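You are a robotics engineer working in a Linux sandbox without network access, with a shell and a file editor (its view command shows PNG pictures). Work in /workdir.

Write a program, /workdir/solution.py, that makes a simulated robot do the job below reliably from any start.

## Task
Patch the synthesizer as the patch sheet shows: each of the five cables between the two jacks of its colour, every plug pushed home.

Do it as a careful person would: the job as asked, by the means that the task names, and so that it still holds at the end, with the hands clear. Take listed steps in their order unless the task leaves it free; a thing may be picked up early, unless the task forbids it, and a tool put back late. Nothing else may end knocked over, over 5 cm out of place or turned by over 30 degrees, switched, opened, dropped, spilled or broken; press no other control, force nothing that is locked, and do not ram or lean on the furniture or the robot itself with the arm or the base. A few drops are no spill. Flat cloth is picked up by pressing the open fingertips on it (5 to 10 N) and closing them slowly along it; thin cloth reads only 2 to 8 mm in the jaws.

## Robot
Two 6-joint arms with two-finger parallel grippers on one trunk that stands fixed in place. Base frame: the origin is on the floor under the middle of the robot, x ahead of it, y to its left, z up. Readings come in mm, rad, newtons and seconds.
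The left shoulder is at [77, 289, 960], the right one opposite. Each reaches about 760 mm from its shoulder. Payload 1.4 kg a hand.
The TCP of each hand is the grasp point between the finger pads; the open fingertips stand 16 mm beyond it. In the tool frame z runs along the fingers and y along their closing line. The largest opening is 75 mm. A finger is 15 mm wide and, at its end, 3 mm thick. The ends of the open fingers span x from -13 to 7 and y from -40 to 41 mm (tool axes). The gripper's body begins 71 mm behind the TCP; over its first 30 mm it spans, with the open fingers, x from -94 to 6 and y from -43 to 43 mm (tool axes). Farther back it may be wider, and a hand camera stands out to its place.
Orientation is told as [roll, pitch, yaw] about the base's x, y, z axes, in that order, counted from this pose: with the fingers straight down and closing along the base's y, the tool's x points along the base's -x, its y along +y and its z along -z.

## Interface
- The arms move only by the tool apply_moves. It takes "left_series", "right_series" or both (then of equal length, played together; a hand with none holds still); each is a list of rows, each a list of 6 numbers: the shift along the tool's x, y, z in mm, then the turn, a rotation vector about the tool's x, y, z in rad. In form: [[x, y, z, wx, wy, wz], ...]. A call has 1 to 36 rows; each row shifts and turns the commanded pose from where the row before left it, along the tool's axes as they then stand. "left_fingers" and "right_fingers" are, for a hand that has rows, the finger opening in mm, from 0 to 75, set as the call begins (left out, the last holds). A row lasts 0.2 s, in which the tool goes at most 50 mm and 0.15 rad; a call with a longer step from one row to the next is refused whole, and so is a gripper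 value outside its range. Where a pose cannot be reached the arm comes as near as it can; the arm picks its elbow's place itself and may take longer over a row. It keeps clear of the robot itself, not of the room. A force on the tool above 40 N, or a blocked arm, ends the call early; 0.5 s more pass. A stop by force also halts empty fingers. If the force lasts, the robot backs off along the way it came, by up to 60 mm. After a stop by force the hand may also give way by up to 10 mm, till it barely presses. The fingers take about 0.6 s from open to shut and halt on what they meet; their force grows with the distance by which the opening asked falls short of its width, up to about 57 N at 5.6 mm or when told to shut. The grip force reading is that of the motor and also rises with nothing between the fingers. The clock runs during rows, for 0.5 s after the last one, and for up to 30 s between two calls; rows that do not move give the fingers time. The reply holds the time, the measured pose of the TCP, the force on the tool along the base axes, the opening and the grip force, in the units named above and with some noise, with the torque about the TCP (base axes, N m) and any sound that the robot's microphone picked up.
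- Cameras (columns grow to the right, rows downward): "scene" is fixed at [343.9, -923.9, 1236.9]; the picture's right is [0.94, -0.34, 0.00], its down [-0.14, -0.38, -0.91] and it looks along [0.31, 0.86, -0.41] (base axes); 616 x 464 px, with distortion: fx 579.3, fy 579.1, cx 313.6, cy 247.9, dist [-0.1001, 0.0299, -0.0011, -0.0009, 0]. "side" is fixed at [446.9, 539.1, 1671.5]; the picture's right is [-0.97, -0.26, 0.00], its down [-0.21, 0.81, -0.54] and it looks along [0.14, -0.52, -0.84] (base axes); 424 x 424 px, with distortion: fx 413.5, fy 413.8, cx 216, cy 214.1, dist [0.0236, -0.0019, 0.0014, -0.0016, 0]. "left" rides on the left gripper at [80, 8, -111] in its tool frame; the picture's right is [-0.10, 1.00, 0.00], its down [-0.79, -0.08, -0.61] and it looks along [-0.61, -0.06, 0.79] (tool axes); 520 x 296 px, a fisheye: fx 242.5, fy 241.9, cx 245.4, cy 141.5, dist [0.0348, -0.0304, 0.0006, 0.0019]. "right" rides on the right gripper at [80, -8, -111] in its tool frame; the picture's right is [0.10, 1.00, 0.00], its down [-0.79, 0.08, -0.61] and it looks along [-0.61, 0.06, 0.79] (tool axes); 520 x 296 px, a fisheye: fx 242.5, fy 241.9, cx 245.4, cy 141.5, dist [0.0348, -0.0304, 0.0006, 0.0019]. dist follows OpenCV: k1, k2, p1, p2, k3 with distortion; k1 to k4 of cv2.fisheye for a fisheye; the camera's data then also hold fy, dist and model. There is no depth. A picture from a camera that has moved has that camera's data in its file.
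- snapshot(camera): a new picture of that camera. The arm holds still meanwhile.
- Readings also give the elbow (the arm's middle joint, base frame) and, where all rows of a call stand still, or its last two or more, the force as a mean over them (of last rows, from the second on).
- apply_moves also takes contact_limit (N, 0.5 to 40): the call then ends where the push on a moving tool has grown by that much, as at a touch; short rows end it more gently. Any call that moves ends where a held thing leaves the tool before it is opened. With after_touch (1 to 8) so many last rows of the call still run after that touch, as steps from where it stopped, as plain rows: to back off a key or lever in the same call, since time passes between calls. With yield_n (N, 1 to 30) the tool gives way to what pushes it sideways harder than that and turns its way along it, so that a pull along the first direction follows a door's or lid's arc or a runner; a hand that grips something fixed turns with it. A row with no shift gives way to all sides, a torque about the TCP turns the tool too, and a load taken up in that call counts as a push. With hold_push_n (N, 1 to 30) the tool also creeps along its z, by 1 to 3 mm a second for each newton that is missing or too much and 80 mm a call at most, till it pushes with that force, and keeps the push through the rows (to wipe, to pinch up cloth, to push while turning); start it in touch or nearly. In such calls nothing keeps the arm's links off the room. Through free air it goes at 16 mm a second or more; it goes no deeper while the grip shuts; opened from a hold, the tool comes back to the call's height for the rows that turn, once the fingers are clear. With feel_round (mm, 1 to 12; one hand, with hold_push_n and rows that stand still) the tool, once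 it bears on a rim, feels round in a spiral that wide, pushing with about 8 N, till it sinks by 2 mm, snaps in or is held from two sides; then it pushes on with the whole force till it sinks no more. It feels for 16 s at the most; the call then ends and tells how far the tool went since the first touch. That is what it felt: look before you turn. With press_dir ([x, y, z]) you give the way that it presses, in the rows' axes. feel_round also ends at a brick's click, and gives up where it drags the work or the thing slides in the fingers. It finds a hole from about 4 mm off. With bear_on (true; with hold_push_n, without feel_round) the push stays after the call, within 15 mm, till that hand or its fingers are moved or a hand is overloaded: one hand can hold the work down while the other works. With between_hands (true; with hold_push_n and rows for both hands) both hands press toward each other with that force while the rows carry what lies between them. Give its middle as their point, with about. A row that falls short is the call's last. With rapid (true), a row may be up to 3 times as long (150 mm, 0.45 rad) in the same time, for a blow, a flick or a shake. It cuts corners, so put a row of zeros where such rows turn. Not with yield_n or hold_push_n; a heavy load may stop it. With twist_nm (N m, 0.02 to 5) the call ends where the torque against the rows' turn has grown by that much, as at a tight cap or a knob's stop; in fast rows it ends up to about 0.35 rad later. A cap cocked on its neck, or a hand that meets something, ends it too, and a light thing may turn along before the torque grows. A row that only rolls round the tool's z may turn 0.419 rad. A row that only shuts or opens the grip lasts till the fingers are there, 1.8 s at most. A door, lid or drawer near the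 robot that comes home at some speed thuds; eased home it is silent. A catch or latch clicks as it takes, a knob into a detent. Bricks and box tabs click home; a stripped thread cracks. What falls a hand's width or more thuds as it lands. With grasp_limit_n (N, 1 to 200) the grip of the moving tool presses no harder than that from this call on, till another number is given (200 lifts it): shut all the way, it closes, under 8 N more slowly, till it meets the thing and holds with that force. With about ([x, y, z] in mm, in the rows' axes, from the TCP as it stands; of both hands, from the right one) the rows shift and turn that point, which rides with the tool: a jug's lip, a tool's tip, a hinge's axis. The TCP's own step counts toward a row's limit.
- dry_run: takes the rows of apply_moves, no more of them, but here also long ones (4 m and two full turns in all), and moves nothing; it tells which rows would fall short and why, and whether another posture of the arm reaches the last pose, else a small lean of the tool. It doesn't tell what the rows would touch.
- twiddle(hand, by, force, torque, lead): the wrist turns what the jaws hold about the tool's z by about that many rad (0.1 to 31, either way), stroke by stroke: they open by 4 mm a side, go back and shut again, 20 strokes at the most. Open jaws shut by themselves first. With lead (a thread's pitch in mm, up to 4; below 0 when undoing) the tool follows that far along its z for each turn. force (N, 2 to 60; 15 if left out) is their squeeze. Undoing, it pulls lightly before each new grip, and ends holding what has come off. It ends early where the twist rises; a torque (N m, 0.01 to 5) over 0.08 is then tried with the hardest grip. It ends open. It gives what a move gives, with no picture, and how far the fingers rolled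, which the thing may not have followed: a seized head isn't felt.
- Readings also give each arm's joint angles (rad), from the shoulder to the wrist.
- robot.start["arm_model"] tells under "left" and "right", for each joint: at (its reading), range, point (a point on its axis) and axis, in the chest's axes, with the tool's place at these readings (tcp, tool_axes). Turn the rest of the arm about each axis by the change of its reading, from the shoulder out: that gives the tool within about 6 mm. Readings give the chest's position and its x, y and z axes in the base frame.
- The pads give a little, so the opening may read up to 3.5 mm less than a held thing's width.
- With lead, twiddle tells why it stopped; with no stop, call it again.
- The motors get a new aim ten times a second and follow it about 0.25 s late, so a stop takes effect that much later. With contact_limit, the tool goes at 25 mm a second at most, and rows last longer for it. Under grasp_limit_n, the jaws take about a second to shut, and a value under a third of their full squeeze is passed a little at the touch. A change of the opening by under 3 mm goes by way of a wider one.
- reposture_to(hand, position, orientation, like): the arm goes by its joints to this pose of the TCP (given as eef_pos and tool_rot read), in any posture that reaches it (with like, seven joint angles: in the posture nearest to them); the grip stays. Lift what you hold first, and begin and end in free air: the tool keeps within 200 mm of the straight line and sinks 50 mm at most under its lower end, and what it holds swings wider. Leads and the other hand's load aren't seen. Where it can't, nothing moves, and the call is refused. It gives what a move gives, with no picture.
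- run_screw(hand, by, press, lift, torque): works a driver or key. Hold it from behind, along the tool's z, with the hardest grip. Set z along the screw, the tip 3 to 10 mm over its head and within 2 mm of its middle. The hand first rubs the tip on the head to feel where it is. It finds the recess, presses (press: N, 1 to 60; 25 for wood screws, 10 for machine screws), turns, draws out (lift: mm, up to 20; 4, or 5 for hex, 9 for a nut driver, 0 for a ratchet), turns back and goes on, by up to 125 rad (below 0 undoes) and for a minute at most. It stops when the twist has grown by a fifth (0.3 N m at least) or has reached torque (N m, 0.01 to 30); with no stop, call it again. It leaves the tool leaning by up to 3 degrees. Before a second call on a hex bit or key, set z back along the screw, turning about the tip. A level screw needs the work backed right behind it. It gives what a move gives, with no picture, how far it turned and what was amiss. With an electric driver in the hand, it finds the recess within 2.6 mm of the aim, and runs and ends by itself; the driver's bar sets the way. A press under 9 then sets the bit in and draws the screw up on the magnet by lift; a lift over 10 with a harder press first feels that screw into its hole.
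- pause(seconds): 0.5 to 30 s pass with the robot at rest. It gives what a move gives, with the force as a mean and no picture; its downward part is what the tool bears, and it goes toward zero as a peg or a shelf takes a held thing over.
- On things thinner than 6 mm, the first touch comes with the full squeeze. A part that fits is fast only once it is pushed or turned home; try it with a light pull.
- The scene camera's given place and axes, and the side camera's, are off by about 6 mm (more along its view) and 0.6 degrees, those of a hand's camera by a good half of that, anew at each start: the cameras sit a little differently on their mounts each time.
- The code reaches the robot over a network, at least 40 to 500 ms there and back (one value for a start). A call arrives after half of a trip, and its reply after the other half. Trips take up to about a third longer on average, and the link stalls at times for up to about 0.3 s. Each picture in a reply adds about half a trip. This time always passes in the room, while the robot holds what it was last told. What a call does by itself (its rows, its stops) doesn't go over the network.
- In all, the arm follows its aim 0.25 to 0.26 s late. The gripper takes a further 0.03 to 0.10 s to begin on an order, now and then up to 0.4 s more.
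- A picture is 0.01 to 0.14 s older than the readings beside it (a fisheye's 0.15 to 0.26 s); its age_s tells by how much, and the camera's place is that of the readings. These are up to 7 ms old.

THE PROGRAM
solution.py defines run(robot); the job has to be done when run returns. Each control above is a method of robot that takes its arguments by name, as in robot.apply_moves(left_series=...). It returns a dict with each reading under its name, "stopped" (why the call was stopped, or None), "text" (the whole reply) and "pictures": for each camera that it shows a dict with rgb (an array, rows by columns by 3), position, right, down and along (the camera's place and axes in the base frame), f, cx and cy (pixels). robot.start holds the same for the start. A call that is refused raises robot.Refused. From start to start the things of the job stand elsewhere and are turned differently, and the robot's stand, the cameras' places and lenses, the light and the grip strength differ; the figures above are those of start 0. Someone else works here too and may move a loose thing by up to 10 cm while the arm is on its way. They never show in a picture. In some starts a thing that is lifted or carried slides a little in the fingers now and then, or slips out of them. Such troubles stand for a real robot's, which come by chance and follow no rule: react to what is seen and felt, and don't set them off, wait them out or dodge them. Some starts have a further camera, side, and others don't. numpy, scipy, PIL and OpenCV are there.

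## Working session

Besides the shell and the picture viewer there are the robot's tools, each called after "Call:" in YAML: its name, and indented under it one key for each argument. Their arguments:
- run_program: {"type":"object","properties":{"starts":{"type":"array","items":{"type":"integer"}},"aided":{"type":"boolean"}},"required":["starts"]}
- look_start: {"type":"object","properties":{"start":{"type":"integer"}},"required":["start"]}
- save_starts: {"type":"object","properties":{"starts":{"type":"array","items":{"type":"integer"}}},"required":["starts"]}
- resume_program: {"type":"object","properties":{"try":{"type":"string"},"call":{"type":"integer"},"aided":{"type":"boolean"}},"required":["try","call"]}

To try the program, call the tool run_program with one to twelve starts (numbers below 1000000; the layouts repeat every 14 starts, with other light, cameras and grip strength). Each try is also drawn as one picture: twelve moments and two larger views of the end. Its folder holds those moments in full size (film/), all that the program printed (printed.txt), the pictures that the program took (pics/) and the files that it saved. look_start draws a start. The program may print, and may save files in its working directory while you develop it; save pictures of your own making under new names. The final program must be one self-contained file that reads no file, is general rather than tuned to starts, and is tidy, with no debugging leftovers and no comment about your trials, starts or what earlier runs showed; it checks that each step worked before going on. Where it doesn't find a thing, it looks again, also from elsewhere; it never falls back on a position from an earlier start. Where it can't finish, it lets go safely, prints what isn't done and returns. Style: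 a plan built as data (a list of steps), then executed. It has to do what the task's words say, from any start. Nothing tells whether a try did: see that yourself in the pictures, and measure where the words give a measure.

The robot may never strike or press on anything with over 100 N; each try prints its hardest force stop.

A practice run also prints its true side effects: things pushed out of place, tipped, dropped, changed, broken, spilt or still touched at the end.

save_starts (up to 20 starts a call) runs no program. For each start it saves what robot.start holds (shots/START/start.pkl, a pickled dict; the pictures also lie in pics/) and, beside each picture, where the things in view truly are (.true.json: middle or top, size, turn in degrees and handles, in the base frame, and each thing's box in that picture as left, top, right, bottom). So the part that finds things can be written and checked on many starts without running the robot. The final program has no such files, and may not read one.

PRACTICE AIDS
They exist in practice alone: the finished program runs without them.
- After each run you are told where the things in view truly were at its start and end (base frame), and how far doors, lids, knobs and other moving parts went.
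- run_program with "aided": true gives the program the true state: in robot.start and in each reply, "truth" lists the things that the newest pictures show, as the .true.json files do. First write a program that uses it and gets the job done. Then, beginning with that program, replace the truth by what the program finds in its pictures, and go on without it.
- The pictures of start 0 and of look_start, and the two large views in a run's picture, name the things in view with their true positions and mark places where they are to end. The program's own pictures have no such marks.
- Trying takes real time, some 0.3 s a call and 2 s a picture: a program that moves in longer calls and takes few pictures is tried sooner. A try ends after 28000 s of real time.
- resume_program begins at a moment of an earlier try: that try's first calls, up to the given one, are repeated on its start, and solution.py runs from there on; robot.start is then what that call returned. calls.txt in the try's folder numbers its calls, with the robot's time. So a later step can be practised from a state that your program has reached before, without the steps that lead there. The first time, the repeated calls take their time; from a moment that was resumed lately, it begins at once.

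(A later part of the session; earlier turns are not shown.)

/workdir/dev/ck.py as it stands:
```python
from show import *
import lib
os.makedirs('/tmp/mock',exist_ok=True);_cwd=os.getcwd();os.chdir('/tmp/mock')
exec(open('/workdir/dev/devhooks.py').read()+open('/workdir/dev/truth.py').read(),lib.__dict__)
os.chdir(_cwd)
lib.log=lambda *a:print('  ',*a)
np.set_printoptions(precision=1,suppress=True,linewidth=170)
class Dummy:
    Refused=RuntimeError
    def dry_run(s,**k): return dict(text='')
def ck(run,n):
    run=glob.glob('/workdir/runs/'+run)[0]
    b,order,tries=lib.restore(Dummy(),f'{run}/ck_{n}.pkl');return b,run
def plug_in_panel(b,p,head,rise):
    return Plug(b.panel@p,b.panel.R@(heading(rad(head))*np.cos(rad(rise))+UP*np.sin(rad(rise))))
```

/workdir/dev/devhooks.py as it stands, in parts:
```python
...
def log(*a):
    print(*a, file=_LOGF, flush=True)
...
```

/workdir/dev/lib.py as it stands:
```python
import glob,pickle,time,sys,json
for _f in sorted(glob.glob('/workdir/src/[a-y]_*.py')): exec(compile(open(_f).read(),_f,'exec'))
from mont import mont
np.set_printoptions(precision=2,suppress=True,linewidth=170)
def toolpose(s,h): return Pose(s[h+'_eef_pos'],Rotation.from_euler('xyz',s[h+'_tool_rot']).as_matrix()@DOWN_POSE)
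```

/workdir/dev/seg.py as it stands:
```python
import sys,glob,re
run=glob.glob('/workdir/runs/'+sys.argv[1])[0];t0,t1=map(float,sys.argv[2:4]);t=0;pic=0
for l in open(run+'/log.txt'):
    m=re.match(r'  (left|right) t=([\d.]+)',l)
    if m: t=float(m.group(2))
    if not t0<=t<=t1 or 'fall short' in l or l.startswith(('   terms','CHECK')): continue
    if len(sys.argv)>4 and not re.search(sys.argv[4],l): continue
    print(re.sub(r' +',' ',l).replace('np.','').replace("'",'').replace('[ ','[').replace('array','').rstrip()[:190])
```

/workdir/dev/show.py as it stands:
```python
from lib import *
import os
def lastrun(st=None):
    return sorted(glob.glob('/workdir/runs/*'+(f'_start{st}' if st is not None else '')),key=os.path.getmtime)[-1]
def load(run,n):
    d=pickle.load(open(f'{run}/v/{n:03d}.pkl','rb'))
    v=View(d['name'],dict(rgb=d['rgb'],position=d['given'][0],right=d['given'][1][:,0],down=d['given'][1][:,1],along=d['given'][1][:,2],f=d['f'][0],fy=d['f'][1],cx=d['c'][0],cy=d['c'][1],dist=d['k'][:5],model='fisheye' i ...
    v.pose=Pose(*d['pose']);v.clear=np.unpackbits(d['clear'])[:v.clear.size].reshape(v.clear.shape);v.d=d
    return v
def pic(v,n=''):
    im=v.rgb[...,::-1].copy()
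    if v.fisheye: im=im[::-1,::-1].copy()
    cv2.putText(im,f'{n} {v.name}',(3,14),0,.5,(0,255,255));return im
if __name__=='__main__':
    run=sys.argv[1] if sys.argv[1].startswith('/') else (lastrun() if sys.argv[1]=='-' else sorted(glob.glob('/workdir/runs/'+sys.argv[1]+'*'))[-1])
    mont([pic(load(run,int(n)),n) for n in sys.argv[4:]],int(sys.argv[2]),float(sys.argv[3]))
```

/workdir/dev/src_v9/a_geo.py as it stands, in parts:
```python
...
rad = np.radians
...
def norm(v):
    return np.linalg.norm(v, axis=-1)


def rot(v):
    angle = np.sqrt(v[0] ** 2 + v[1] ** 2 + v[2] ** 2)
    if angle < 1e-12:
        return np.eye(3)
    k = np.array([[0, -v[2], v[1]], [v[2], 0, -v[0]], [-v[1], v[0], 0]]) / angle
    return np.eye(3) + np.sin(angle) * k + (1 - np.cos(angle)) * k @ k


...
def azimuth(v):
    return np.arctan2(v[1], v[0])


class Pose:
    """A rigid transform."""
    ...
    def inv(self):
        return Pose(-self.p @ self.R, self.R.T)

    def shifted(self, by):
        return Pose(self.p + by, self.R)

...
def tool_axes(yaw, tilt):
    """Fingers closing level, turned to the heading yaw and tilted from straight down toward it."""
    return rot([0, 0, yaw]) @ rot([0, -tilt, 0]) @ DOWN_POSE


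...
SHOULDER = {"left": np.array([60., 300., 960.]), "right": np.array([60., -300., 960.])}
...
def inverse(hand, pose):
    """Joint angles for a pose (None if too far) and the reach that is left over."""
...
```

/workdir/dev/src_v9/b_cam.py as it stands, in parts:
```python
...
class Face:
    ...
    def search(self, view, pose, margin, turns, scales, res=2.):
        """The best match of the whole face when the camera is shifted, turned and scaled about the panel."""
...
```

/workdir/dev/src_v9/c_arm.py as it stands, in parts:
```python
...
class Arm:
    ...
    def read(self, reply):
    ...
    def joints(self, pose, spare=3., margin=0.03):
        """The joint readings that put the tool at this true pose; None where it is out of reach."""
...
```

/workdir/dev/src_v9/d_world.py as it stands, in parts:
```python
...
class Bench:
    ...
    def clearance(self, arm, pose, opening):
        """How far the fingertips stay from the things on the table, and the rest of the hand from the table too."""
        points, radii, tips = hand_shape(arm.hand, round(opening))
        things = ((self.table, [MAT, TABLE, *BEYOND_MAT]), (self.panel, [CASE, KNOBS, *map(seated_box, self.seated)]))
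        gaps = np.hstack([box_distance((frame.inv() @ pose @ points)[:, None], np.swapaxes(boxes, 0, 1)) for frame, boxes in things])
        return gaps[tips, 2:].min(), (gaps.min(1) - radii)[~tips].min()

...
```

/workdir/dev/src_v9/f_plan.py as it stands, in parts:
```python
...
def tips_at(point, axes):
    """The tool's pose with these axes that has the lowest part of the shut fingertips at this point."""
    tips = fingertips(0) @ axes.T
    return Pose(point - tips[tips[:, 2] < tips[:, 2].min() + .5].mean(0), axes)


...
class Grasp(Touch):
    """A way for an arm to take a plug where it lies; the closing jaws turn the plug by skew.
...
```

```bash
cd /workdir/dev; cat > t2.py <<'EOF'
from ck import *
import re
for name in sys.argv[1:]:
    run=glob.glob('/workdir/runs/'+name)[0]
    L=open(run+'/log.txt').read().splitlines()
    b=None;grasps=[];lying=[]
    for i,l in enumerate(L):
        if l.startswith('CHECKPOINT'):
            try: b,_=ck(name,int(l.split()[1]))
            except Exception as e: b=None
        if l.startswith('LYING'):
            lying=[[float(x) for x in re.findall(r'-?\d+\.?\d*',s)] for s in re.findall(r"'(\[.*?rise -?\d+)",l)];grasps=[]
        if l.startswith('grasp '):
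            w=l.split();grasps.append((w[1],float(w[3]),float(w[5]),float(w[7])))
        if l.startswith('set down off') and b and grasps and any(x.startswith('refit') for x in L[i-4:i]):
            at=np.array([float(x) for x in re.findall(r'-?\d+\.?\d*',L[i-1].split('at=')[1].split(']')[0])])
            off=np.array([float(x) for x in re.findall(r'-?\d+\.?\d*',l)])
            hand=L[i-1].split()[0];arm=b.arms[hand]
            cands=[Grasp(b,arm,plug_in_panel(b,p[:3],p[3],p[4]),rad(g[1]),rad(g[2]),rad(g[3])) for p in lying for g in grasps if g[0]==hand]
            if not cands: continue
            g=min(cands,key=lambda g:norm(g.tool.p-(at-off[:3])))
            tool=Pose(at-off[:3],g.tool.R)
            m,r=inverse(hand,tool.shifted(-arm.shift))[1],inverse(hand,tool)[1]
            w=re.search(r'w=(\S+)',L[i+1])
            if min(m,r)<22: print(name,L[i-1].split()[1],hand,f'lean {np.degrees(g.lean):.0f} roll {np.degrees(g.roll):.0f} skew {np.degrees(g.skew):.0f} bite {g.bite:.1f} model {m:.1f} real {r:.1f} off',off[:3],'w',w and w.group(1))
            grasps=[]
EOF
python t2.py 027_start2005 027_start2003 027_start2008 027_start2015 027_start2010 027_start2024 027_start2014 027_start2012 027_start2004 026_start1009 026_start1014 026_start1017 026_start1019 026_start1021 026_start1020 026_start1034 026_start1016 026_start1030 2>&1 | tail -60; grep -c . /dev/null; grep -h -A0 "does not go home" ../runs/02[2-7]*/printed.txt | sort | uniq -c
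```

```text
027_start2004 t=1391.4 left lean 75 roll 0 skew 24 bite 6.0 model 24.7 real 6.0 off [ 2.2 -0.8 -0.7] w 10.9
026_start1009 t=161.3 right lean 130 roll -25 skew 0 bite 2.4 model 13.5 real 9.7 off [1.  0.1 0.5] w 11.2
026_start1009 t=241.5 right lean 75 roll 0 skew 0 bite 6.0 model 17.6 real 13.6 off [ 2.6 -0.6 -0.6] w 11.2
026_start1009 t=331.4 right lean 75 roll 0 skew 0 bite 6.0 model 15.8 real 11.0 off [ 2.9 -0.7 -1.1] w 10.8
026_start1009 t=506.7 right lean 75 roll 0 skew -36 bite 6.0 model 22.0 real 17.8 off [ 4.6 -0.2 -0.7] w 11.2
026_start1009 t=613.5 right lean 75 roll 15 skew -36 bite 3.8 model 16.9 real 11.8 off [-1.5 -1.7  1.4] w 10.8
026_start1009 t=936.1 left lean 70 roll -10 skew 24 bite 4.5 model 29.2 real 15.4 off [3.8 2.1 0.1] w 11.2
026_start1009 t=1405.1 left lean 75 roll 0 skew 0 bite 6.0 model 24.3 real 9.8 off [ 3.9 -0.5 -0.6] w 10.8
026_start1009 t=2037.9 left lean 75 roll 5 skew 24 bite 5.2 model 20.6 real 7.2 off [ 4.2 -1.3  0.3] w 10.8
026_start1014 t=149.8 right lean 120 roll -30 skew 0 bite 1.7 model -21.2 real -18.9 off [ 0.1 -0.7  0.6] w 11.2
026_start1014 t=225.5 right lean 75 roll 5 skew -24 bite 5.2 model 13.1 real 15.4 off [ 1.3 -0.9 -0.1] w 10.9
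026_start1014 t=314.4 right lean 75 roll -5 skew 24 bite 5.2 model 15.6 real 18.2 off [ 2.6  0.2 -0.2] w 10.9
026_start1014 t=1308.0 left lean 70 roll -10 skew 24 bite 4.5 model 20.4 real 13.3 off [ 4.1  1.3 -0.7] w 10.9
026_start1014 t=1666.8 left lean 75 roll 0 skew 0 bite 6.0 model 13.0 real 7.0 off [ 3.9 -0.2 -2. ] w 10.6
026_start1017 t=266.2 right lean 75 roll 0 skew 0 bite 6.0 model 3.3 real 16.1 off [ 0.1 -0.6 -0.1] w 11.2
026_start1017 t=336.9 right lean 75 roll 0 skew -36 bite 6.0 model 13.2 real 28.4 off [ 2.8 -1.2 -0. ] w 11.2
026_start1017 t=413.9 right lean 75 roll -5 skew 24 bite 5.2 model 11.2 real 26.2 off [ 2.6  1.5 -0.6] w 11.2
026_start1017 t=1102.9 left lean 70 roll -10 skew 24 bite 4.5 model 24.4 real 16.7 off [ 2.7  1.7 -0.8] w 10.9
026_start1017 t=1186.4 left lean 75 roll -10 skew 36 bite 4.5 model 21.3 real 13.0 off [ 3.   0.1 -1.1] w 11.2
026_start1017 t=1286.0 right lean 65 roll -15 skew 36 bite 4.0 model 14.2 real 21.9 off [1.6 1.1 4. ] w 12.2
026_start1017 t=1465.8 right lean 65 roll 0 skew 0 bite 6.0 model 17.5 real 26.3 off [1.7 0.7 4.6] w 11.2
026_start1017 t=1556.7 left lean 75 roll 0 skew 0 bite 6.0 model 20.4 real 12.0 off [ 0.6 -0.7 -2.1] w 10.9
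026_start1019 t=141.6 right lean 110 roll -35 skew 0 bite 1.0 model 7.4 real 13.4 off [-2.9 -0.2 -0.1] w 10.6
026_start1019 t=207.2 right lean 75 roll 5 skew -24 bite 5.2 model 8.8 real 17.2 off [ 2.3 -1.4 -0.3] w 11.0
026_start1019 t=280.3 right lean 70 roll -10 skew 24 bite 4.5 model 8.3 real 16.0 off [1.9 1.3 0.7] w 11.0
026_start1019 t=428.3 right lean 75 roll 0 skew -36 bite 6.0 model 13.6 real 21.2 off [ 2.6  0.  -0.8] w 11.4
026_start1019 t=777.2 left lean 70 roll -10 skew 36 bite 4.5 model 19.9 real 22.5 off [ 1.   2.4 -0.5] w 11.0
026_start1019 t=851.1 left lean 75 roll -10 skew 36 bite 4.5 model 10.0 real 12.6 off [ 1.4  1.3 -0.3] w 11.0
026_start1019 t=921.5 left lean 75 roll -5 skew 24 bite 5.2 model 20.3 real 21.7 off [ 2.3  0.4 -1.8] w 11.0
026_start1021 t=158.1 right lean 130 roll -25 skew 0 bite 2.4 model 4.6 real 5.9 off [1.7 1.3 0.6] w 10.8
026_start1021 t=230.0 right lean 75 roll 0 skew 0 bite 6.0 model 12.0 real 12.9 off [ 2.1  0.6 -1. ] w 10.8
026_start1021 t=336.3 right lean 75 roll 0 skew 0 bite 6.0 model 9.0 real 9.7 off [ 1.3  0.7 -1.6] w 10.8
026_start1021 t=425.6 right lean 70 roll 0 skew -36 bite 6.0 model 14.9 real 15.8 off [ 3.6  0.1 -1. ] w 12.1
026_start1021 t=510.5 right lean 75 roll 0 skew -24 bite 6.0 model 19.1 real 20.0 off [ 2.8  0.2 -1.5] w 10.8
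026_start1021 t=804.3 left lean 70 roll -5 skew 36 bite 5.2 model 10.9 real 26.7 off [ 2.   0.7 -0.6] w 10.8
026_start1021 t=886.7 left lean 75 roll -10 skew 36 bite 4.5 model 8.3 real 23.3 off [ 2.9  0.1 -0.2] w 10.8
026_start1021 t=977.0 left lean 75 roll -10 skew 12 bite 4.5 model 7.0 real 21.3 off [ 1.7  0.8 -1.2] w 10.8
026_start1021 t=1067.2 left lean 70 roll -25 skew 0 bite 6.0 model 12.8 real 27.0 off [ 1.8  0.8 -0.1] w 11.5
026_start1020 t=371.1 right lean 65 roll -5 skew 0 bite 5.2 model 25.1 real 13.0 off [-3.5  1.6 -2. ] w 10.9
026_start1020 t=646.6 right lean 70 roll -20 skew 0 bite 3.1 model 17.7 real 9.6 off [-3.7 -0.6 -0.4] w 11.2
026_start1020 t=722.1 right lean 130 roll 0 skew 0 bite 6.0 model 29.9 real 17.6 off [-6.   1.  -2.6] w 10.9
026_start1020 t=882.9 right lean 60 roll 25 skew 0 bite 2.6 model 26.1 real 14.2 off [-1.5 -1.4  1. ] w 11.2
026_start1020 t=1035.5 right lean 70 roll 0 skew 12 bite 6.0 model 18.9 real 14.6 off [1.6 2.8 1.9] w 11.6
026_start1034 t=260.5 right lean 130 roll 0 skew 0 bite 6.0 model 23.0 real 10.1 off [-3.3 -1.3 -1.7] w 10.6
026_start1034 t=391.2 right lean 70 roll -5 skew 0 bite 5.3 model 20.1 real 7.8 off [-3.1  1.7 -2. ] w 10.9
026_start1034 t=698.7 right lean 70 roll -20 skew 0 bite 3.1 model 16.7 real 7.7 off [-1.7 -1.8  0.3] w 11.0
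026_start1034 t=1355.7 right lean 70 roll 15 skew -36 bite 3.8 model 29.6 real 17.4 off [-0.8 -2.8 -0.3] w 10.8
026_start1034 t=1449.2 right lean 70 roll -15 skew 24 bite 3.8 model 31.8 real 19.2 off [ 4.9 -2.4  8.5] w 0.0
026_start1034 t=1493.1 right lean 130 roll 0 skew 0 bite 6.0 model 25.7 real 12.8 off [-0.6 -2.6 -2.3] w 11.0
026_start1034 t=1638.2 right lean 70 roll 0 skew 12 bite 6.0 model 19.0 real 14.5 off [1.7 0.2 0.7] w 11.0
026_start1034 t=1749.2 right lean 70 roll 0 skew 12 bite 6.0 model 26.7 real 21.8 off [ 2.3 -0.8  0.9] w 11.3
026_start1034 t=2300.7 right lean 65 roll 0 skew 24 bite 6.0 model 19.6 real 13.4 off [ 1.8 -1.8  1.4] w 11.3
026_start1016 t=137.9 left lean 70 roll 0 skew -12 bite 6.0 model 23.5 real 17.2 off [ 0.4 -0.4  3.5] w 11.5
026_start1016 t=476.8 left lean 70 roll 5 skew -24 bite 5.2 model 22.9 real 16.2 off [ 2.  -0.7  3.4] w 11.2
026_start1016 t=835.7 left lean 70 roll 0 skew 0 bite 6.0 model 23.2 real 17.8 off [ 0.4 -0.1  1.8] w 11.5
026_start1016 t=945.0 left lean 75 roll 10 skew 0 bite 4.6 model 18.9 real 15.8 off [ 0.6 -3.1  4. ] w 11.2
026_start1016 t=1848.7 left lean 110 roll 5 skew 0 bite 5.2 model 28.2 real 14.1 off [-2.   0.2 -1.5] w 11.2
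026_start1016 t=1969.0 left lean 130 roll 0 skew 0 bite 6.0 model 31.1 real 16.4 off [-2.7  0.8 -2.6] w 11.2
026_start1030 t=130.3 left lean 70 roll 0 skew -12 bite 6.0 model 22.7 real 16.6 off [ 1.  -0.9  2.1] w 11.0
026_start1030 t=650.3 left lean 70 roll -25 skew 24 bite 6.0 model 23.0 real 12.1 off [ 0.7  0.2 -0.3] w 10.6
0
      2 --
      1 a red plug into IN jack 3: the plug does not go home
      3 a red plug into OUT jack 2: the plug does not go home
```

```bash
cd /workdir/dev; python t2.py 027_start2005 027_start2008 027_start2015 2>&1 | tail -40; python seg.py 027_start2005 1225 1335 | grep -v " at \[.*evidence\|cheapest\|^look" | cut -c1-170
```

```text
027_start2005 t=148.9 right lean 120 roll -30 skew 0 bite 1.7 model 1.3 real 20.9 off [-10.7  -3.8 -17.2] w 0.0
027_start2005 t=214.4 right lean 140 roll -35 skew -24 bite 1.0 model 9.3 real 29.4 off [ -7.9  -1.2 -16.9] w 0.0
027_start2005 t=278.7 right lean 120 roll -35 skew -36 bite 1.0 model 9.6 real 29.2 off [2.  0.2 1. ] w 0.0
027_start2005 t=338.9 right lean 130 roll -35 skew -36 bite 1.0 model 8.3 real 28.7 off [2.  0.2 0.5] w 0.0
027_start2005 t=400.7 right lean 130 roll -35 skew -36 bite 1.0 model 5.3 real 25.7 off [ 1.4 -1.1  1.2] w 0.0
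027_start2005 t=494.7 right lean 140 roll 35 skew -36 bite 1.0 model 6.4 real 27.7 off [ 2.9 -0.4  0.5] w 0.0
027_start2005 t=676.0 right lean 75 roll 5 skew -36 bite 5.2 model 14.5 real 34.0 off [ 4.3 -2.7 -0.6] w 10.9
027_start2005 t=867.3 right lean 75 roll -10 skew 36 bite 4.8 model 16.0 real 33.5 off [ 3.3  2.4 -1.8] w 11.8
027_start2005 t=1529.4 right lean 120 roll -35 skew -36 bite 1.0 model 3.1 real 15.5 off [ -9.2  -2.5 -11.3] w 0.0
027_start2005 t=1638.4 right lean 120 roll -35 skew -36 bite 1.0 model 3.1 real 15.3 off [-10.1  -3.7 -17.9] w 0.0
027_start2005 t=1886.3 right lean 130 roll -35 skew -36 bite 1.0 model 4.0 real 14.7 off [ -5.1  -1.5 -11.5] w 0.0
027_start2005 t=1972.6 left lean 75 roll -5 skew 24 bite 5.2 model 11.0 real 33.7 off [ 6.2  0.3 -2.1] w 10.8
027_start2005 t=2240.0 right lean 130 roll -35 skew -36 bite 1.0 model 7.9 real 18.6 off [7.  1.  2.7] w 0.0
027_start2008 t=139.2 right lean 140 roll -30 skew 0 bite 1.7 model 9.5 real 13.3 off [-0.8 -0.8 -2.2] w 11.1
027_start2008 t=212.0 right lean 75 roll 5 skew -24 bite 5.2 model 14.0 real 18.1 off [ 3.5 -0.9 -0.8] w 10.7
027_start2008 t=302.5 right lean 75 roll -5 skew 24 bite 5.2 model 15.2 real 19.1 off [ 2.6  1.5 -1.3] w 10.9
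027_start2008 t=496.8 right lean 75 roll 20 skew 0 bite 6.0 model 10.3 real 14.1 off [ 1.  -2.  -0.8] w 11.3
027_start2008 t=610.5 right lean 100 roll 0 skew 0 bite 6.0 model 12.5 real 17.2 off [-0.9  3.3  1. ] w 10.9
027_start2008 t=833.5 left lean 75 roll -5 skew 24 bite 5.2 model 24.3 real 17.2 off [ 2.7  0.2 -1.7] w 10.7
027_start2008 t=909.5 left lean 75 roll -5 skew 36 bite 5.2 model 22.6 real 15.3 off [ 3.1  0.  -1.5] w 11.3
027_start2008 t=988.6 left lean 75 roll -5 skew 12 bite 5.2 model 23.6 real 16.0 off [ 2.5  0.8 -1.8] w 10.7
027_start2008 t=1061.8 left lean 65 roll -20 skew 0 bite 6.0 model 24.6 real 16.3 off [ 2.6  1.7 -0.6] w 11.3
027_start2015 t=138.1 right lean 130 roll -35 skew -12 bite 1.0 model 16.4 real 17.1 off [-2.  -0.5 -1.9] w 9.3
027_start2015 t=185.5 right lean 130 roll -25 skew 0 bite 2.4 model 6.4 real 7.3 off [-1.8 -0.2 -0.8] w 10.9
027_start2015 t=251.4 right lean 75 roll 0 skew 0 bite 6.0 model 11.4 real 12.3 off [ 3.5 -0.2 -2.2] w 10.9
027_start2015 t=324.3 right lean 75 roll 0 skew 0 bite 6.0 model 8.7 real 9.8 off [ 1.7 -0.1 -2.3] w 10.9
027_start2015 t=585.5 right lean 75 roll -35 skew 12 bite 6.0 model 17.2 real 18.6 off [-0.1  3.3  2. ] w 11.1
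027_start2015 t=879.8 left lean 75 roll -5 skew 24 bite 5.2 model 10.9 real 24.8 off [ 4.6  0.2 -1.4] w 10.9
027_start2015 t=953.7 left lean 80 roll 0 skew 12 bite 6.0 model 10.0 real 24.1 off [ 3.8  0.1 -1.9] w 11.1
027_start2015 t=1060.2 left lean 70 roll -5 skew 36 bite 5.2 model 9.3 real 22.0 off [ 3.3  1.4 -2.3] w 11.5
 left t=1225.8 rows=19 at=[315.6 454.9 987.2] err=[-4.5 -5. 2.3] F=[-2. -2.1 -1. ] w=20.2 {} g=0.1
 right t=1231.1 rows=22 at=[464.4 -68.3 873.1] err=[-2.8 -1.1 1.4] F=[-2.2 -1.7 0. ] w=10.6 {} g=60.0
 right t=1233.2 rows=7 at=[467.2 -68.7 849.9] err=[0.1 -1.4 2.2] F=[-0.9 0.1 1.3] w=10.6 {} g=59.7
 left t=1237.3 rows=16 at=[532.6 46.8 895.1] err=[-2.9 -4.1 0.5] F=[-2.1 0.7 -0.2] w=0.0 {left_fingers: 0.0} g=44.6
[pic 103 left]
hold [16.3 0.1 28.3] was [28. 0. 25.8] lean 60.0 side 0.3 [True_] from [-84.6 179.6 122.9]
 left t=1242.1 rows=7 at=[571.9 17.7 896.6] err=[-1.7 -3.5 2. ] F=[2. 0. 0.5] w=0.0 {} g=44.5
[pic 104 left]
hold [16.9 -2.2 29.4] was [16.3 0.1 28.3] lean 59.5 side 1.0 [True_, True_] from [10.2 185.2 126.2]
 right t=1245.4 rows=7 at=[457.8 -68. 831. ] err=[-0.2 -2.8 2. ] F=[0.1 -0.3 0.3] w=10.6 {} g=60.2
 right t=1247.6 rows=7 at=[458.1 -64.6 828.8] err=[-0. -1.7 1.3] F=[-0.4 -0.1 1. ] w=10.6 {} g=60.2
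[pic 105 left]
hold [17.1 -4.2 30. ] was [16.9 -2.2 29.4] lean 60.2 side 0.4 [True_, True_] from [8.6 186. 123.7]
 right t=1250.9 rows=7 at=[457.1 -61.2 828.6] err=[-0.1 -0.2 0.6] F=[-1.2 -1.9 1.1] w=10.6 {} g=60.1
 right t=1253.1 rows=7 at=[456.3 -61.9 830.4] err=[-0.9 0.3 1.8] F=[0.3 0.3 0.4] w=10.6 {} g=59.7
 right t=1255.2 rows=7 at=[456.8 -63.7 830.2] err=[-1.1 -0.8 2.4] F=[-1.1 -0.5 0.8] w=10.6 {} g=60.0
[pic 106 left]
hold [17.2 -3.1 29.5] was [17.1 -4.2 30. ] lean 60.7 side -0.0 [True_, True_] from [8.5 186.2 123.6]
 right t=1258.6 rows=7 at=[457.2 -62.6 828.7] err=[-1.2 0.5 1.9] F=[-1. -0.6 1. ] w=10.6 {} g=60.2
 right t=1260.8 rows=7 at=[457.7 -64.3 828.8] err=[-0.9 -0.3 1.7] F=[0.3 1.6 0.9] w=10.6 {} g=60.0
 right t=1262.9 rows=7 at=[457.4 -63.4 828.1] err=[-0.9 0.1 0.8] F=[0.8 -0.2 0.8] w=10.6 {} g=59.6
[pic 107 left]
hold [17.5 -4.8 30. ] was [17.2 -3.1 29.5] lean 61.4 side 0.1 [True_, True_] from [8.6 186.4 123.5]
 right t=1266.7 rows=9 at=[456.6 -63.7 819.1] err=[5.4 1.6 9.4] F=[0. -0.6 2.4] w=10.6 {} g=60.3
enter tip [-0.2 -1.5 -5.3] [0. -0.6 2.4]
 left t=1271.4 rows=19 at=[318.8 455.8 985.9] err=[-1.3 -4.1 1.1] F=[-0.5 -1.1 0.5] w=0.0 {} g=44.4
 right t=1272.9 rows=4 at=[455.8 -63.8 818.8] err=[11.1 5.5 13.1] F=[4.5 1.3 0.9] w=10.6 {} g=59.5
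push 5 tip [-0.9 -1.5 -5.6] [4.5 1.3 0.9] 0
 right t=1274.1 rows=3 at=[456.9 -63. 820.1] err=[0.4 0.5 1.3] F=[-0.5 -0.3 -0.4] w=10.6 {} g=60.4
 right t=1275.4 rows=3 at=[457. -63.1 820.2] err=[0.1 -0.1 0.1] F=[0.1 0.2 -2.2] w=10.6 {} g=60.5
 right t=1277.0 rows=5 at=[457.1 -63. 821.6] err=[0.3 -0. 1.5] F=[0.1 0. -1.1] w=15.5 {grasp_limit_n: 200, right_fingers: 16.0} g=0.0
 right t=1278.6 rows=5 at=[462.8 -66.8 827.5] err=[-1.5 0.8 1. ] F=[0.9 0.4 0.9] w=15.5 {} g=0.0
 right t=1279.9 rows=3 at=[464. -67.8 826.2] err=[-1.5 0.7 0.3] F=[-0.7 -0.2 0.9] w=15.5 {} g=0.0
 right t=1281.7 rows=5 at=[464.5 -67.4 826.7] err=[-1. 1.1 0.8] F=[-1.1 -0.1 2.1] w=0.0 {grasp_limit_n: 200, right_fingers: 0.0} g=40.6
regrip [0.2 0.6 0.2]
TROUBLE the plug has slipped
 right t=1282.8 rows=2 at=[464.3 -66.5 827.2] err=[-0.1 0.9 0.5] F=[-1.4 -1. 0.1] w=0.0 {} g=40.4
 right t=1284.6 rows=5 at=[464.2 -66.5 827.2] err=[-0.2 0.9 0.5] F=[-0.3 0.1 -0.1] w=28.0 {grasp_limit_n: 200, right_fingers: 28.0} g=0.1
 right t=1286.0 rows=4 at=[447.6 -66.2 856.8] err=[1.4 0.3 1. ] F=[1.1 0.3 0.4] w=28.0 {} g=0.0
 right t=1290.3 rows=17 at=[320.8 -459.1 984. ] err=[0.8 0.8 -0.6] F=[-1.7 0.9 0.2] w=28.0 {} g=0.0
========= a green plug into IN jack 4
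 right t=1296.0 rows=23 at=[385.8 -66.9 855.8] err=[0.4 0.4 1.1] F=[-1.2 0. -0.6] w=0.0 {right_fingers: 0.0} g=45.7
[pic 108 right]
 right t=1300.3 rows=12 at=[384.8 20.9 854.9] err=[-0.7 -1.7 0.4] F=[-2.2 -0.9 0.8] w=0.0 {} g=45.5
[pic 109 right]
gap (IN, 3) 11.2 evidence 1.59 of 2
 right t=1306.1 rows=19 at=[323.2 -460. 983.2] err=[3.2 -0. -1.3] F=[-1.6 0.5 -0.9] w=0.0 {} g=46.0
 left t=1311.2 rows=21 at=[384.5 -68.7 856.3] err=[-0.8 -1.3 1.6] F=[-1.3 1.5 0. ] w=0.0 {} g=44.5
[pic 110 left]
gap (IN, 3) 11.3 evidence 2.10 of 3
 left t=1317.9 rows=21 at=[318.4 455.4 985. ] err=[-1.7 -4.5 0.2] F=[-2.2 -0.8 -0.6] w=0.0 {} g=44.6
 right t=1322.0 rows=16 at=[436.4 -67.4 882.4] err=[-2.6 -0.3 3.1] F=[-1.7 -1.5 0.7] w=22.0 {right_fingers: 22.0} g=0.0
 right t=1324.7 rows=10 at=[463.5 -67.6 825.7] err=[-1.5 -0.3 1.4] F=[-1.2 -0.8 0.2] w=22.0 {} g=0.1
 right t=1326.5 rows=5 at=[464.8 -66.6 826.6] err=[-0.1 0.7 2.3] F=[-1.7 -0.9 -0.4] w=0.0 {grasp_limit_n: 200, right_fingers: 0.0} g=46.5
TROUBLE the plug has slipped
 right t=1327.6 rows=2 at=[463.8 -65.8 827. ] err=[-1. 0.8 0.4] F=[1.4 0.3 -1.3] w=0.0 {} g=45.9
 right t=1329.4 rows=5 at=[463.7 -65.7 827.1] err=[-1. 0.9 0.5] F=[0.6 0.7 -0.4] w=28.0 {grasp_limit_n: 200, right_fingers: 28.0} g=0.1
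 right t=1330.8 rows=4 at=[447.3 -64.1 858. ] err=[0.9 1.7 1. ] F=[0.9 0.6 -1.2] w=28.0 {} g=0.1
```

```bash
cd /workdir/dev; python seg.py 027_start2005 600 1480 '^look|DRIFT|MOVED|^hold|=====|^push|heard' | cut -c1-120 | awk '{printf "%s\n",$0}' | sed -e 's/lean.*//' | head -130; python show.py 027_start2005 3 1.0 103 104 107 108 109 110
```

```text
DRIFT (float64(24.894961628613352), float64(17.076717025957464)) 37
look right (25, ([-1.9, -0.4, -0.2, -0. , 0. , -1.1]))
look left (37, ([-1.8, -0.6, -0.3, 0.1, 0.3, -0.9]))
look right (33, ([-3.1, -1.7, -1.1, -0.2, 0.1, -0.9]))
look left (41, ([-0.6, -1. , 0.4, 0.1, 0. , -0.9]))
look left (22, ([-1.1, -1.1, -0.2, 0.2, -0.1, -0.4]))
========= a green plug into OUT jack 5
look right (43, ([-4.6, -1.9, -0.7, -0.1, 0.2, -0.9]))
look right (45, ([-1.6, -4.7, 0.8, 0.1, 0.2, -0.9]))
look left (36, ([-3.6, -1.7, 1.2, -0.3, -0. , -0.6]))
hold [35.6 0.3 17.6] was [29.9 0. 19.4] 
look left (43, ([-3.4, 0.1, -0.2, -0.1, 0.1, -0.4]))
hold [36.9 -2.7 18.4] was [35.6 0.3 17.6] 
look left (27, ([-0.8, 0.4, 0.6, 0. , 0.1, -0.6]))
hold [37.5 -2.9 20. ] was [36.9 -2.7 18.4] 
look left (16, ([-1. , -0.1, 0.9, -0.2, 0. , -0.4]))
hold [37.1 -1.2 19. ] was [37.5 -2.9 20. ] 
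look left (38, ([-2.6, -1.5, 0.5, -0.3, 0. , -0.4]))
hold [22.3 0.6 30. ] was [28. 0. 25.8] 
look left (45, ([-1.6, 0.9, -0.9, 0.1, 0. , -0.3]))
hold [22.8 -1.4 30.9] was [22.3 0.6 30. ] 
look left (39, ([-1.3, 0.5, -0.8, 0.1, 0.1, -0.3]))
hold [21.9 0. 30.1] was [22.8 -1.4 30.9] 
look left (38, ([-0.5, 0.2, 0.2, 0. , 0. , -0.2]))
hold [21.8 -0.7 30.6] was [21.9 0. 30.1] 
look left (38, ([-0.1, 0. , 0.5, 0. , 0. , -0.2]))
hold [21.7 -0.4 30.4] was [21.8 -0.7 30.6] 
push 5 tip [-1.3 -0.3 -7.5] [2.1 0.6 1.5] 0
push 8 tip [-2.3 0.1 -8.9] [3.6 1.4 1.6] 0
push 11 tip [-3.9 -0.9 -11.5] [4.3 0.1 6.2] 0
push 14 tip [-4.7 -1.6 -12.9] [4.7 2.3 9.1] 0
push 17 tip [-6.5 -3. -15.8] [3.2 0.5 12.2] 0
push 5 tip [-1.2 -1. -10.6] [2.2 -0.2 3.5] 0
push 8 tip [-1.7 -1. -11.5] [-0.1 0.1 8.5] 0
push 11 tip [-3.4 -1.2 -12.6] [4.6 0.7 5.8] 0
push 14 tip [-4.3 -1.5 -14.8] [4.5 1.1 8. ] 0
 TEXT [heard: snap]
push 17 tip [-6.9 -2.5 -19.2] [8.4 0.9 6.7] 1
========= a blue plug into IN jack 5
look right (37, ([-1.9, -2.2, -0.6, -0.1, 0.1, -0.7]))
DRIFT (float64(124.6736154016212), float64(10.038224069123288)) 6
look right (28, ([0.1, -1.5, -0.6, -0.3, -0. , -0.7]))
look left (25, ([-0.5, 0.3, -0.1, -0.1, 0.2, -0.1]))
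hold [36. -0.2 17.9] was [29.9 0. 19.6] 
look left (26, ([-0.1, -0.5, 0.2, -0. , 0.3, -0.5]))
hold [36.3 0.9 15.5] was [36. -0.2 17.9] 
look left (33, ([-0. , 0.3, 0.3, -0.1, 0. , -0. ]))
hold [25. -2.1 22.6] was [28. 0. 25.8] 
look left (27, ([0.3, 2.3, 0.6, 0. , 0.3, -0.3]))
hold [24.9 -1.5 22. ] was [25. -2.1 22.6] 
look left (26, ([1.2, 1.5, 0.4, 0. , 0.2, -0.1]))
hold [24.8 -1. 21.6] was [24.9 -1.5 22. ] 
push 5 tip [-0.3 0.9 -6.7] [2.3 -0.3 1. ] 0
push 8 tip [-0.5 0. -7.9] [3.7 -0.5 1.3] 0
push 11 tip [-1.7 0.2 -9.6] [3.2 0.6 4.2] 0
push 14 tip [-2.9 -0.7 -11.5] [4.7 0.2 7. ] 0
push 17 tip [-3.2 -1.3 -14.3] [4.3 0.5 8.6] 0
push 5 tip [1.3 -0.3 -9.1] [0.4 -0.4 3.1] 0
push 8 tip [1. -0.9 -9.9] [2.3 0.8 4.3] 0
push 11 tip [-0.4 -1.2 -11.1] [3.5 2.1 5.2] 0
push 14 tip [-1.5 -0.9 -13. ] [3.4 1.7 7.9] 0
 TEXT [heard: snap]
push 17 tip [-3.9 -2.3 -16.8] [4.5 1.3 9.2] 1
========= a blue plug into OUT jack 4
look right (38, ([-1. , -2.6, 0.3, -0. , -0.1, -0.3]))
look right (38, ([0.7, -1.4, -0.4, -0.2, -0.1, -0.7]))
look left (21, ([-0.8, -0.5, -0. , -0.1, 0.4, -0.6]))
hold [21.9 -1.4 25.2] was [28. 0. 25.8] 
look left (32, ([2.5, 2.4, -1.8, 0.4, 0.1, -0.1]))
hold [21.6 -0.8 25.1] was [21.9 -1.4 25.2] 
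look left (32, ([0.8, 0.1, 0.2, 0.2, -0.1, -0.2]))
hold [21.6 -1.9 25. ] was [21.6 -0.8 25.1] 
look left (32, ([0.6, -0. , 0.1, 0.1, -0. , -0.2]))
hold [21.1 -2.4 24.8] was [21.6 -1.9 25. ] 
push 5 tip [-2.4 -0.4 -9.1] [1.2 0.6 3.6] 0
push 5 tip [-2.6 1. -9.1] [3.2 2. -0.2] 0
push 8 tip [-2.9 0.4 -10.2] [2.3 1.3 3.8] 0
push 11 tip [-4.7 0.3 -11.4] [5. 2. 4.5] 0
push 14 tip [-5.1 -0.5 -13.4] [4.2 1.3 9.8] 0
push 17 tip [-6.8 -1.4 -16.5] [4.1 0.6 11.1] 0
push 5 tip [-3.4 0.8 -9.7] [4.6 2.5 1.4] 0
push 8 tip [-4. 1. -10.2] [3. 0.6 3.7] 0
push 11 tip [-5.6 0.3 -11.6] [4.8 1.8 5.5] 0
push 14 tip [-5.9 -0.5 -13.6] [1.8 0.9 8.8] 0
push 17 tip [-8.1 -1.8 -16.8] [5.1 1.8 10.3] 0
push 5 tip [-3.8 1. -10.4] [5.4 1.6 0.2] 0
push 8 tip [-4.6 0.7 -11. ] [5.2 1.3 2. ] 0
push 11 tip [-5.8 -0. -12.4] [6. 1.5 4.6] 0
push 14 tip [-6.8 -0.3 -13.9] [5.4 0.5 7.8] 0
push 17 tip [-8.4 -1.5 -15.8] [3.6 0.6 12.4] 0
 TEXT [heard: snap]
push 20 tip [-9.6 -2.4 -18.5] [5.9 0. 12.2] 1
========= a green plug into IN jack 4
look right (30, ([-0. , -0.4, -0.8, -0.1, 0. , -0.4]))
look right (31, ([0.9, -3.2, 1.6, 0.2, -0. , -0.5]))
look left (19, ([-0.8, -0.3, 0.1, -0. , 0.1, -0.4]))
hold [16.3 0.1 28.3] was [28. 0. 25.8] 
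look left (23, ([-1.1, 0.7, -0.7, 0. , 0.5, -0.4]))
hold [16.9 -2.2 29.4] was [16.3 0.1 28.3] 
look left (21, ([1.4, -0.8, 2.7, -0.2, -0.1, -0.4]))
hold [17.1 -4.2 30. ] was [16.9 -2.2 29.4] 
look left (21, ([1.1, -0.8, 2.5, -0.2, -0.1, -0.4]))
hold [17.2 -3.1 29.5] was [17.1 -4.2 30. ] 
look left (20, ([0.7, -0.8, 2.2, -0.2, -0.1, -0.4]))
hold [17.5 -4.8 30. ] was [17.2 -3.1 29.5] 
push 5 tip [-0.9 -1.5 -5.6] [4.5 1.3 0.9] 0
========= a green plug into IN jack 4
look right (24, ([-1.1, 0.9, 0.4, 0.4, -0.1, -0.5]))
look right (29, ([-2.2, 2.7, -0.4, 0.1, 0. , -0.3]))
look left (21, ([-4.3, -1. , 0.3, -0.2, 0.2, -0.4]))
========= a green plug into IN jack 4
look right (24, ([0.2, 0.1, 0.6, 0.3, -0.2, -0.4]))
look right (29, ([-1.8, 2. , -0.5, 0. , 0.1, -0.3]))
look left (20, ([-2.6, -0.1, 0. , -0.2, 0.1, -0.3]))
========= a green plug into IN jack 4
look right (24, ([0.5, 0.2, 0.2, 0.2, -0.1, -0.2]))
look right (29, ([-1.8, 1.3, -0.4, 0. , 0.1, -0.3]))
look left (21, ([-2.7, -1.3, 0.1, -0.1, 0.1, -0.4]))
========= a green plug into IN jack 4
look right (24, ([1.2, -0.1, 0. , 0.2, -0.2, -0.3]))
look right (28, ([-1.5, 0.4, -0.6, -0.1, 0.1, -0.4]))
look left (21, ([-1.8, -1.4, -0. , -0.1, 0.1, -0.4]))
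========= a purple plug into IN jack 6
DRIFT (float64(7.660264906748318), float64(3.9912836921886012)) 22
look right (22, ([-7. , -3.1, -2.7, -0.5, 1.4, -0. ]))
```

View /workdir/dev/m.png

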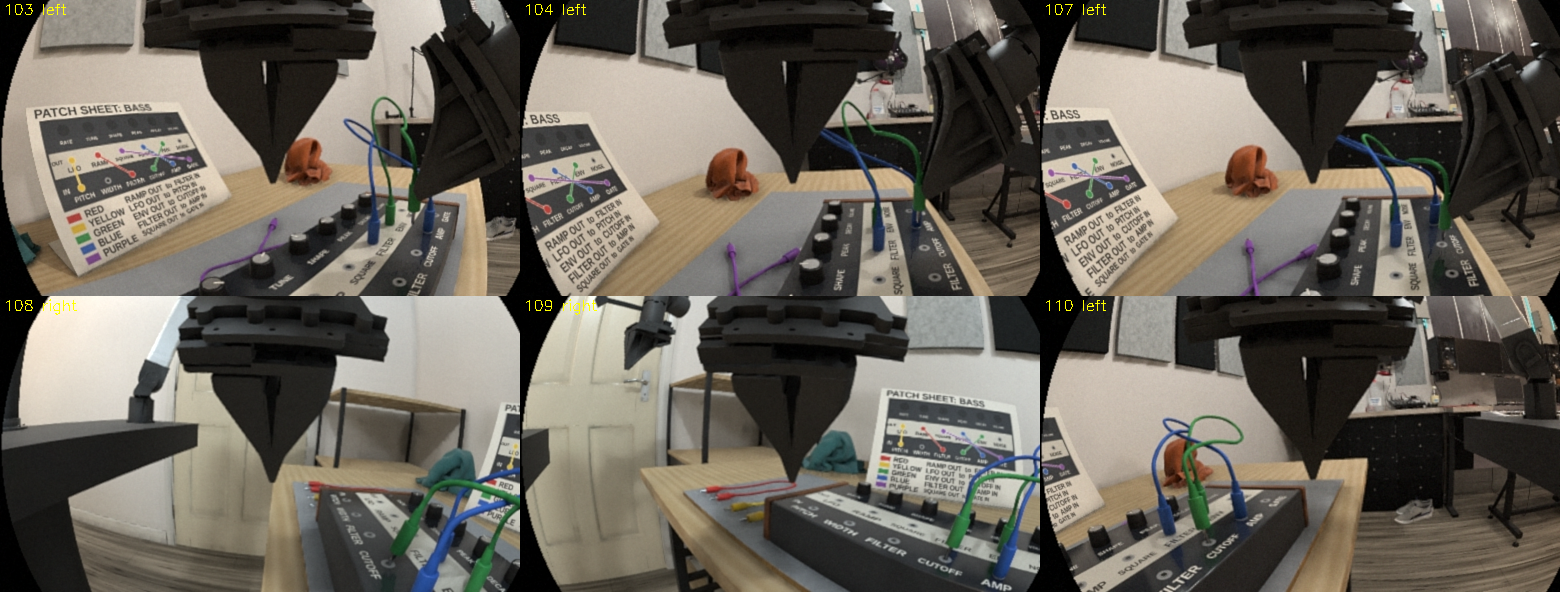

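```bash
cd /workdir/dev; cat > t3.py <<'EOF'
from ck import *
lib.log=lambda *a:None
for name,n in (('027_start2005',64),('027_start2015',None),('027_start2009',60)):
    if n is None: n=min(int(p.split('_')[-1][:-4]) for p in glob.glob(f'/workdir/runs/{name}/ck_*'))
    b,run=ck(name,n)
    arm=b.arms['left']
    pts=b.panel.inv()@b.strewn['purple'];apex=pts[pts[:,1].argmax()];print(name,'apex',apex,len(pts))
    for sx,sy in ((apex[0],apex[1]-14),(apex[0]-6,apex[1]-17)):
        start=b.panel@[sx,sy,-51.5];res=[]
        outward=azimuth(start-SHOULDER['left'])
        for turn,tilt,roll in itertools.product(range(-50,31,5),range(30,72,3),range(-120,121,10)):
            axes=tool_axes(outward+rad(turn),rad(tilt))@rot([0,0,rad(roll)])
            tool=tips_at(start,axes)
            m=inverse('left',tool.shifted(-arm.shift))[1]
            if m<0 or arm.joints(tool,0,.02) is None: continue
            tips,rest=b.clearance(arm,tool,0)
            if rest>2: res.append((round(m,1),round(rest,1),turn,tilt,roll))
        print(sx,sy,len(res))
        for lo in (2,5,8,12): print('  rest>',lo,sorted([r for r in res if r[1]>lo])[::-1][:3])
EOF
time python t3.py
```

```text
027_start2005 apex [179.5 104.7 -49.5] 61
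179.51346526182874 90.7305336902754 53
  rest> 2 [(np.float64(21.6), np.float64(3.2), -30, 60, 40), (np.float64(21.0), np.float64(3.0), -35, 63, 40), (np.float64(20.9), np.float64(4.1), -35, 60, 50)]
  rest> 5 [(np.float64(14.8), np.float64(7.3), -35, 60, 40), (np.float64(14.6), np.float64(6.5), -30, 57, 40), (np.float64(14.3), np.float64(6.0), -35, 57, 50)]
  rest> 8 [(np.float64(8.0), np.float64(10.4), -35, 57, 40), (np.float64(6.3), np.float64(10.5), -40, 60, 40), (np.float64(5.0), np.float64(8.2), -30, 51, 50)]
  rest> 12 [(np.float64(0.5), np.float64(14.1), -35, 54, 40)]
173.51346526182874 87.7305336902754 42
  rest> 2 [(np.float64(25.4), np.float64(2.6), -35, 63, 40), (np.float64(17.1), np.float64(2.8), -40, 60, 50), (np.float64(16.7), np.float64(3.0), -40, 63, 40)]
  rest> 5 [(np.float64(12.5), np.float64(6.5), -35, 57, 40), (np.float64(10.8), np.float64(6.5), -40, 60, 40), (np.float64(5.8), np.float64(5.7), -35, 57, 30)]
  rest> 8 [(np.float64(5.0), np.float64(8.7), -35, 54, 40), (np.float64(4.2), np.float64(8.6), -40, 57, 40), (np.float64(0.5), np.float64(9.6), -45, 60, 40)]
  rest> 12 []
027_start2015 apex [177.7 105.8 -49.5] 77
177.6911764705884 91.77941176470594 41
  rest> 2 [(np.float64(20.7), np.float64(3.0), -35, 63, 40), (np.float64(20.6), np.float64(4.1), -35, 60, 50), (np.float64(15.4), np.float64(2.6), -30, 60, 30)]
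  rest> 5 [(np.float64(14.6), np.float64(7.1), -35, 60, 40), (np.float64(14.2), np.float64(5.3), -30, 57, 40), (np.float64(14.0), np.float64(5.6), -35, 57, 50)]
  rest> 8 [(np.float64(7.7), np.float64(9.4), -35, 57, 40), (np.float64(6.2), np.float64(10.5), -40, 60, 40), (np.float64(1.1), np.float64(10.0), -35, 57, 30)]
  rest> 12 []
171.6911764705884 88.77941176470594 28
  rest> 2 [(np.float64(19.0), np.float64(2.5), -35, 60, 40), (np.float64(16.5), np.float64(3.0), -40, 63, 40), (np.float64(12.6), np.float64(2.8), -35, 60, 30)]
  rest> 5 [(np.float64(12.1), np.float64(5.4), -35, 57, 40), (np.float64(4.6), np.float64(7.5), -35, 54, 40), (np.float64(3.9), np.float64(7.2), -40, 57, 40)]
  rest> 8 [(np.float64(0.3), np.float64(8.1), -45, 60, 40)]
  rest> 12 []
027_start2009 apex [184.9 106.2 -49.5] 65
184.8772343676328 92.1750795229865 149
  rest> 2 [(np.float64(42.1), np.float64(3.0), -25, 63, 40), (np.float64(36.9), np.float64(3.0), -30, 63, 40), (np.float64(36.1), np.float64(4.1), -30, 60, 50)]
  rest> 5 [(np.float64(35.6), np.float64(5.1), -25, 60, 40), (np.float64(30.5), np.float64(8.6), -30, 60, 40), (np.float64(29.3), np.float64(6.2), -30, 57, 50)]
  rest> 8 [(np.float64(30.5), np.float64(8.6), -30, 60, 40), (np.float64(23.8), np.float64(10.5), -35, 60, 40), (np.float64(23.4), np.float64(12.1), -30, 57, 40)]
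  rest> 12 [(np.float64(23.4), np.float64(12.1), -30, 57, 40), (np.float64(16.9), np.float64(15.4), -35, 57, 40), (np.float64(15.6), np.float64(13.6), -30, 54, 40)]
178.8772343676328 89.1750795229865 157
  rest> 2 [(np.float64(34.9), np.float64(3.0), -30, 60, 40), (np.float64(34.4), np.float64(3.0), -35, 63, 40), (np.float64(34.3), np.float64(4.1), -35, 60, 50)]
  rest> 5 [(np.float64(28.2), np.float64(6.9), -35, 60, 40), (np.float64(27.8), np.float64(6.6), -30, 57, 40), (np.float64(27.7), np.float64(5.6), -35, 57, 50)]
  rest> 8 [(np.float64(21.4), np.float64(10.2), -35, 57, 40), (np.float64(20.0), np.float64(8.1), -30, 54, 40), (np.float64(19.9), np.float64(10.5), -40, 60, 40)]
  rest> 12 [(np.float64(13.8), np.float64(14.3), -35, 54, 40), (np.float64(13.2), np.float64(13.8), -40, 57, 40), (np.float64(7.0), np.float64(12.8), -35, 54, 30)]
real	0m8.148s
user	0m8.255s
sys	0m0.064s
```

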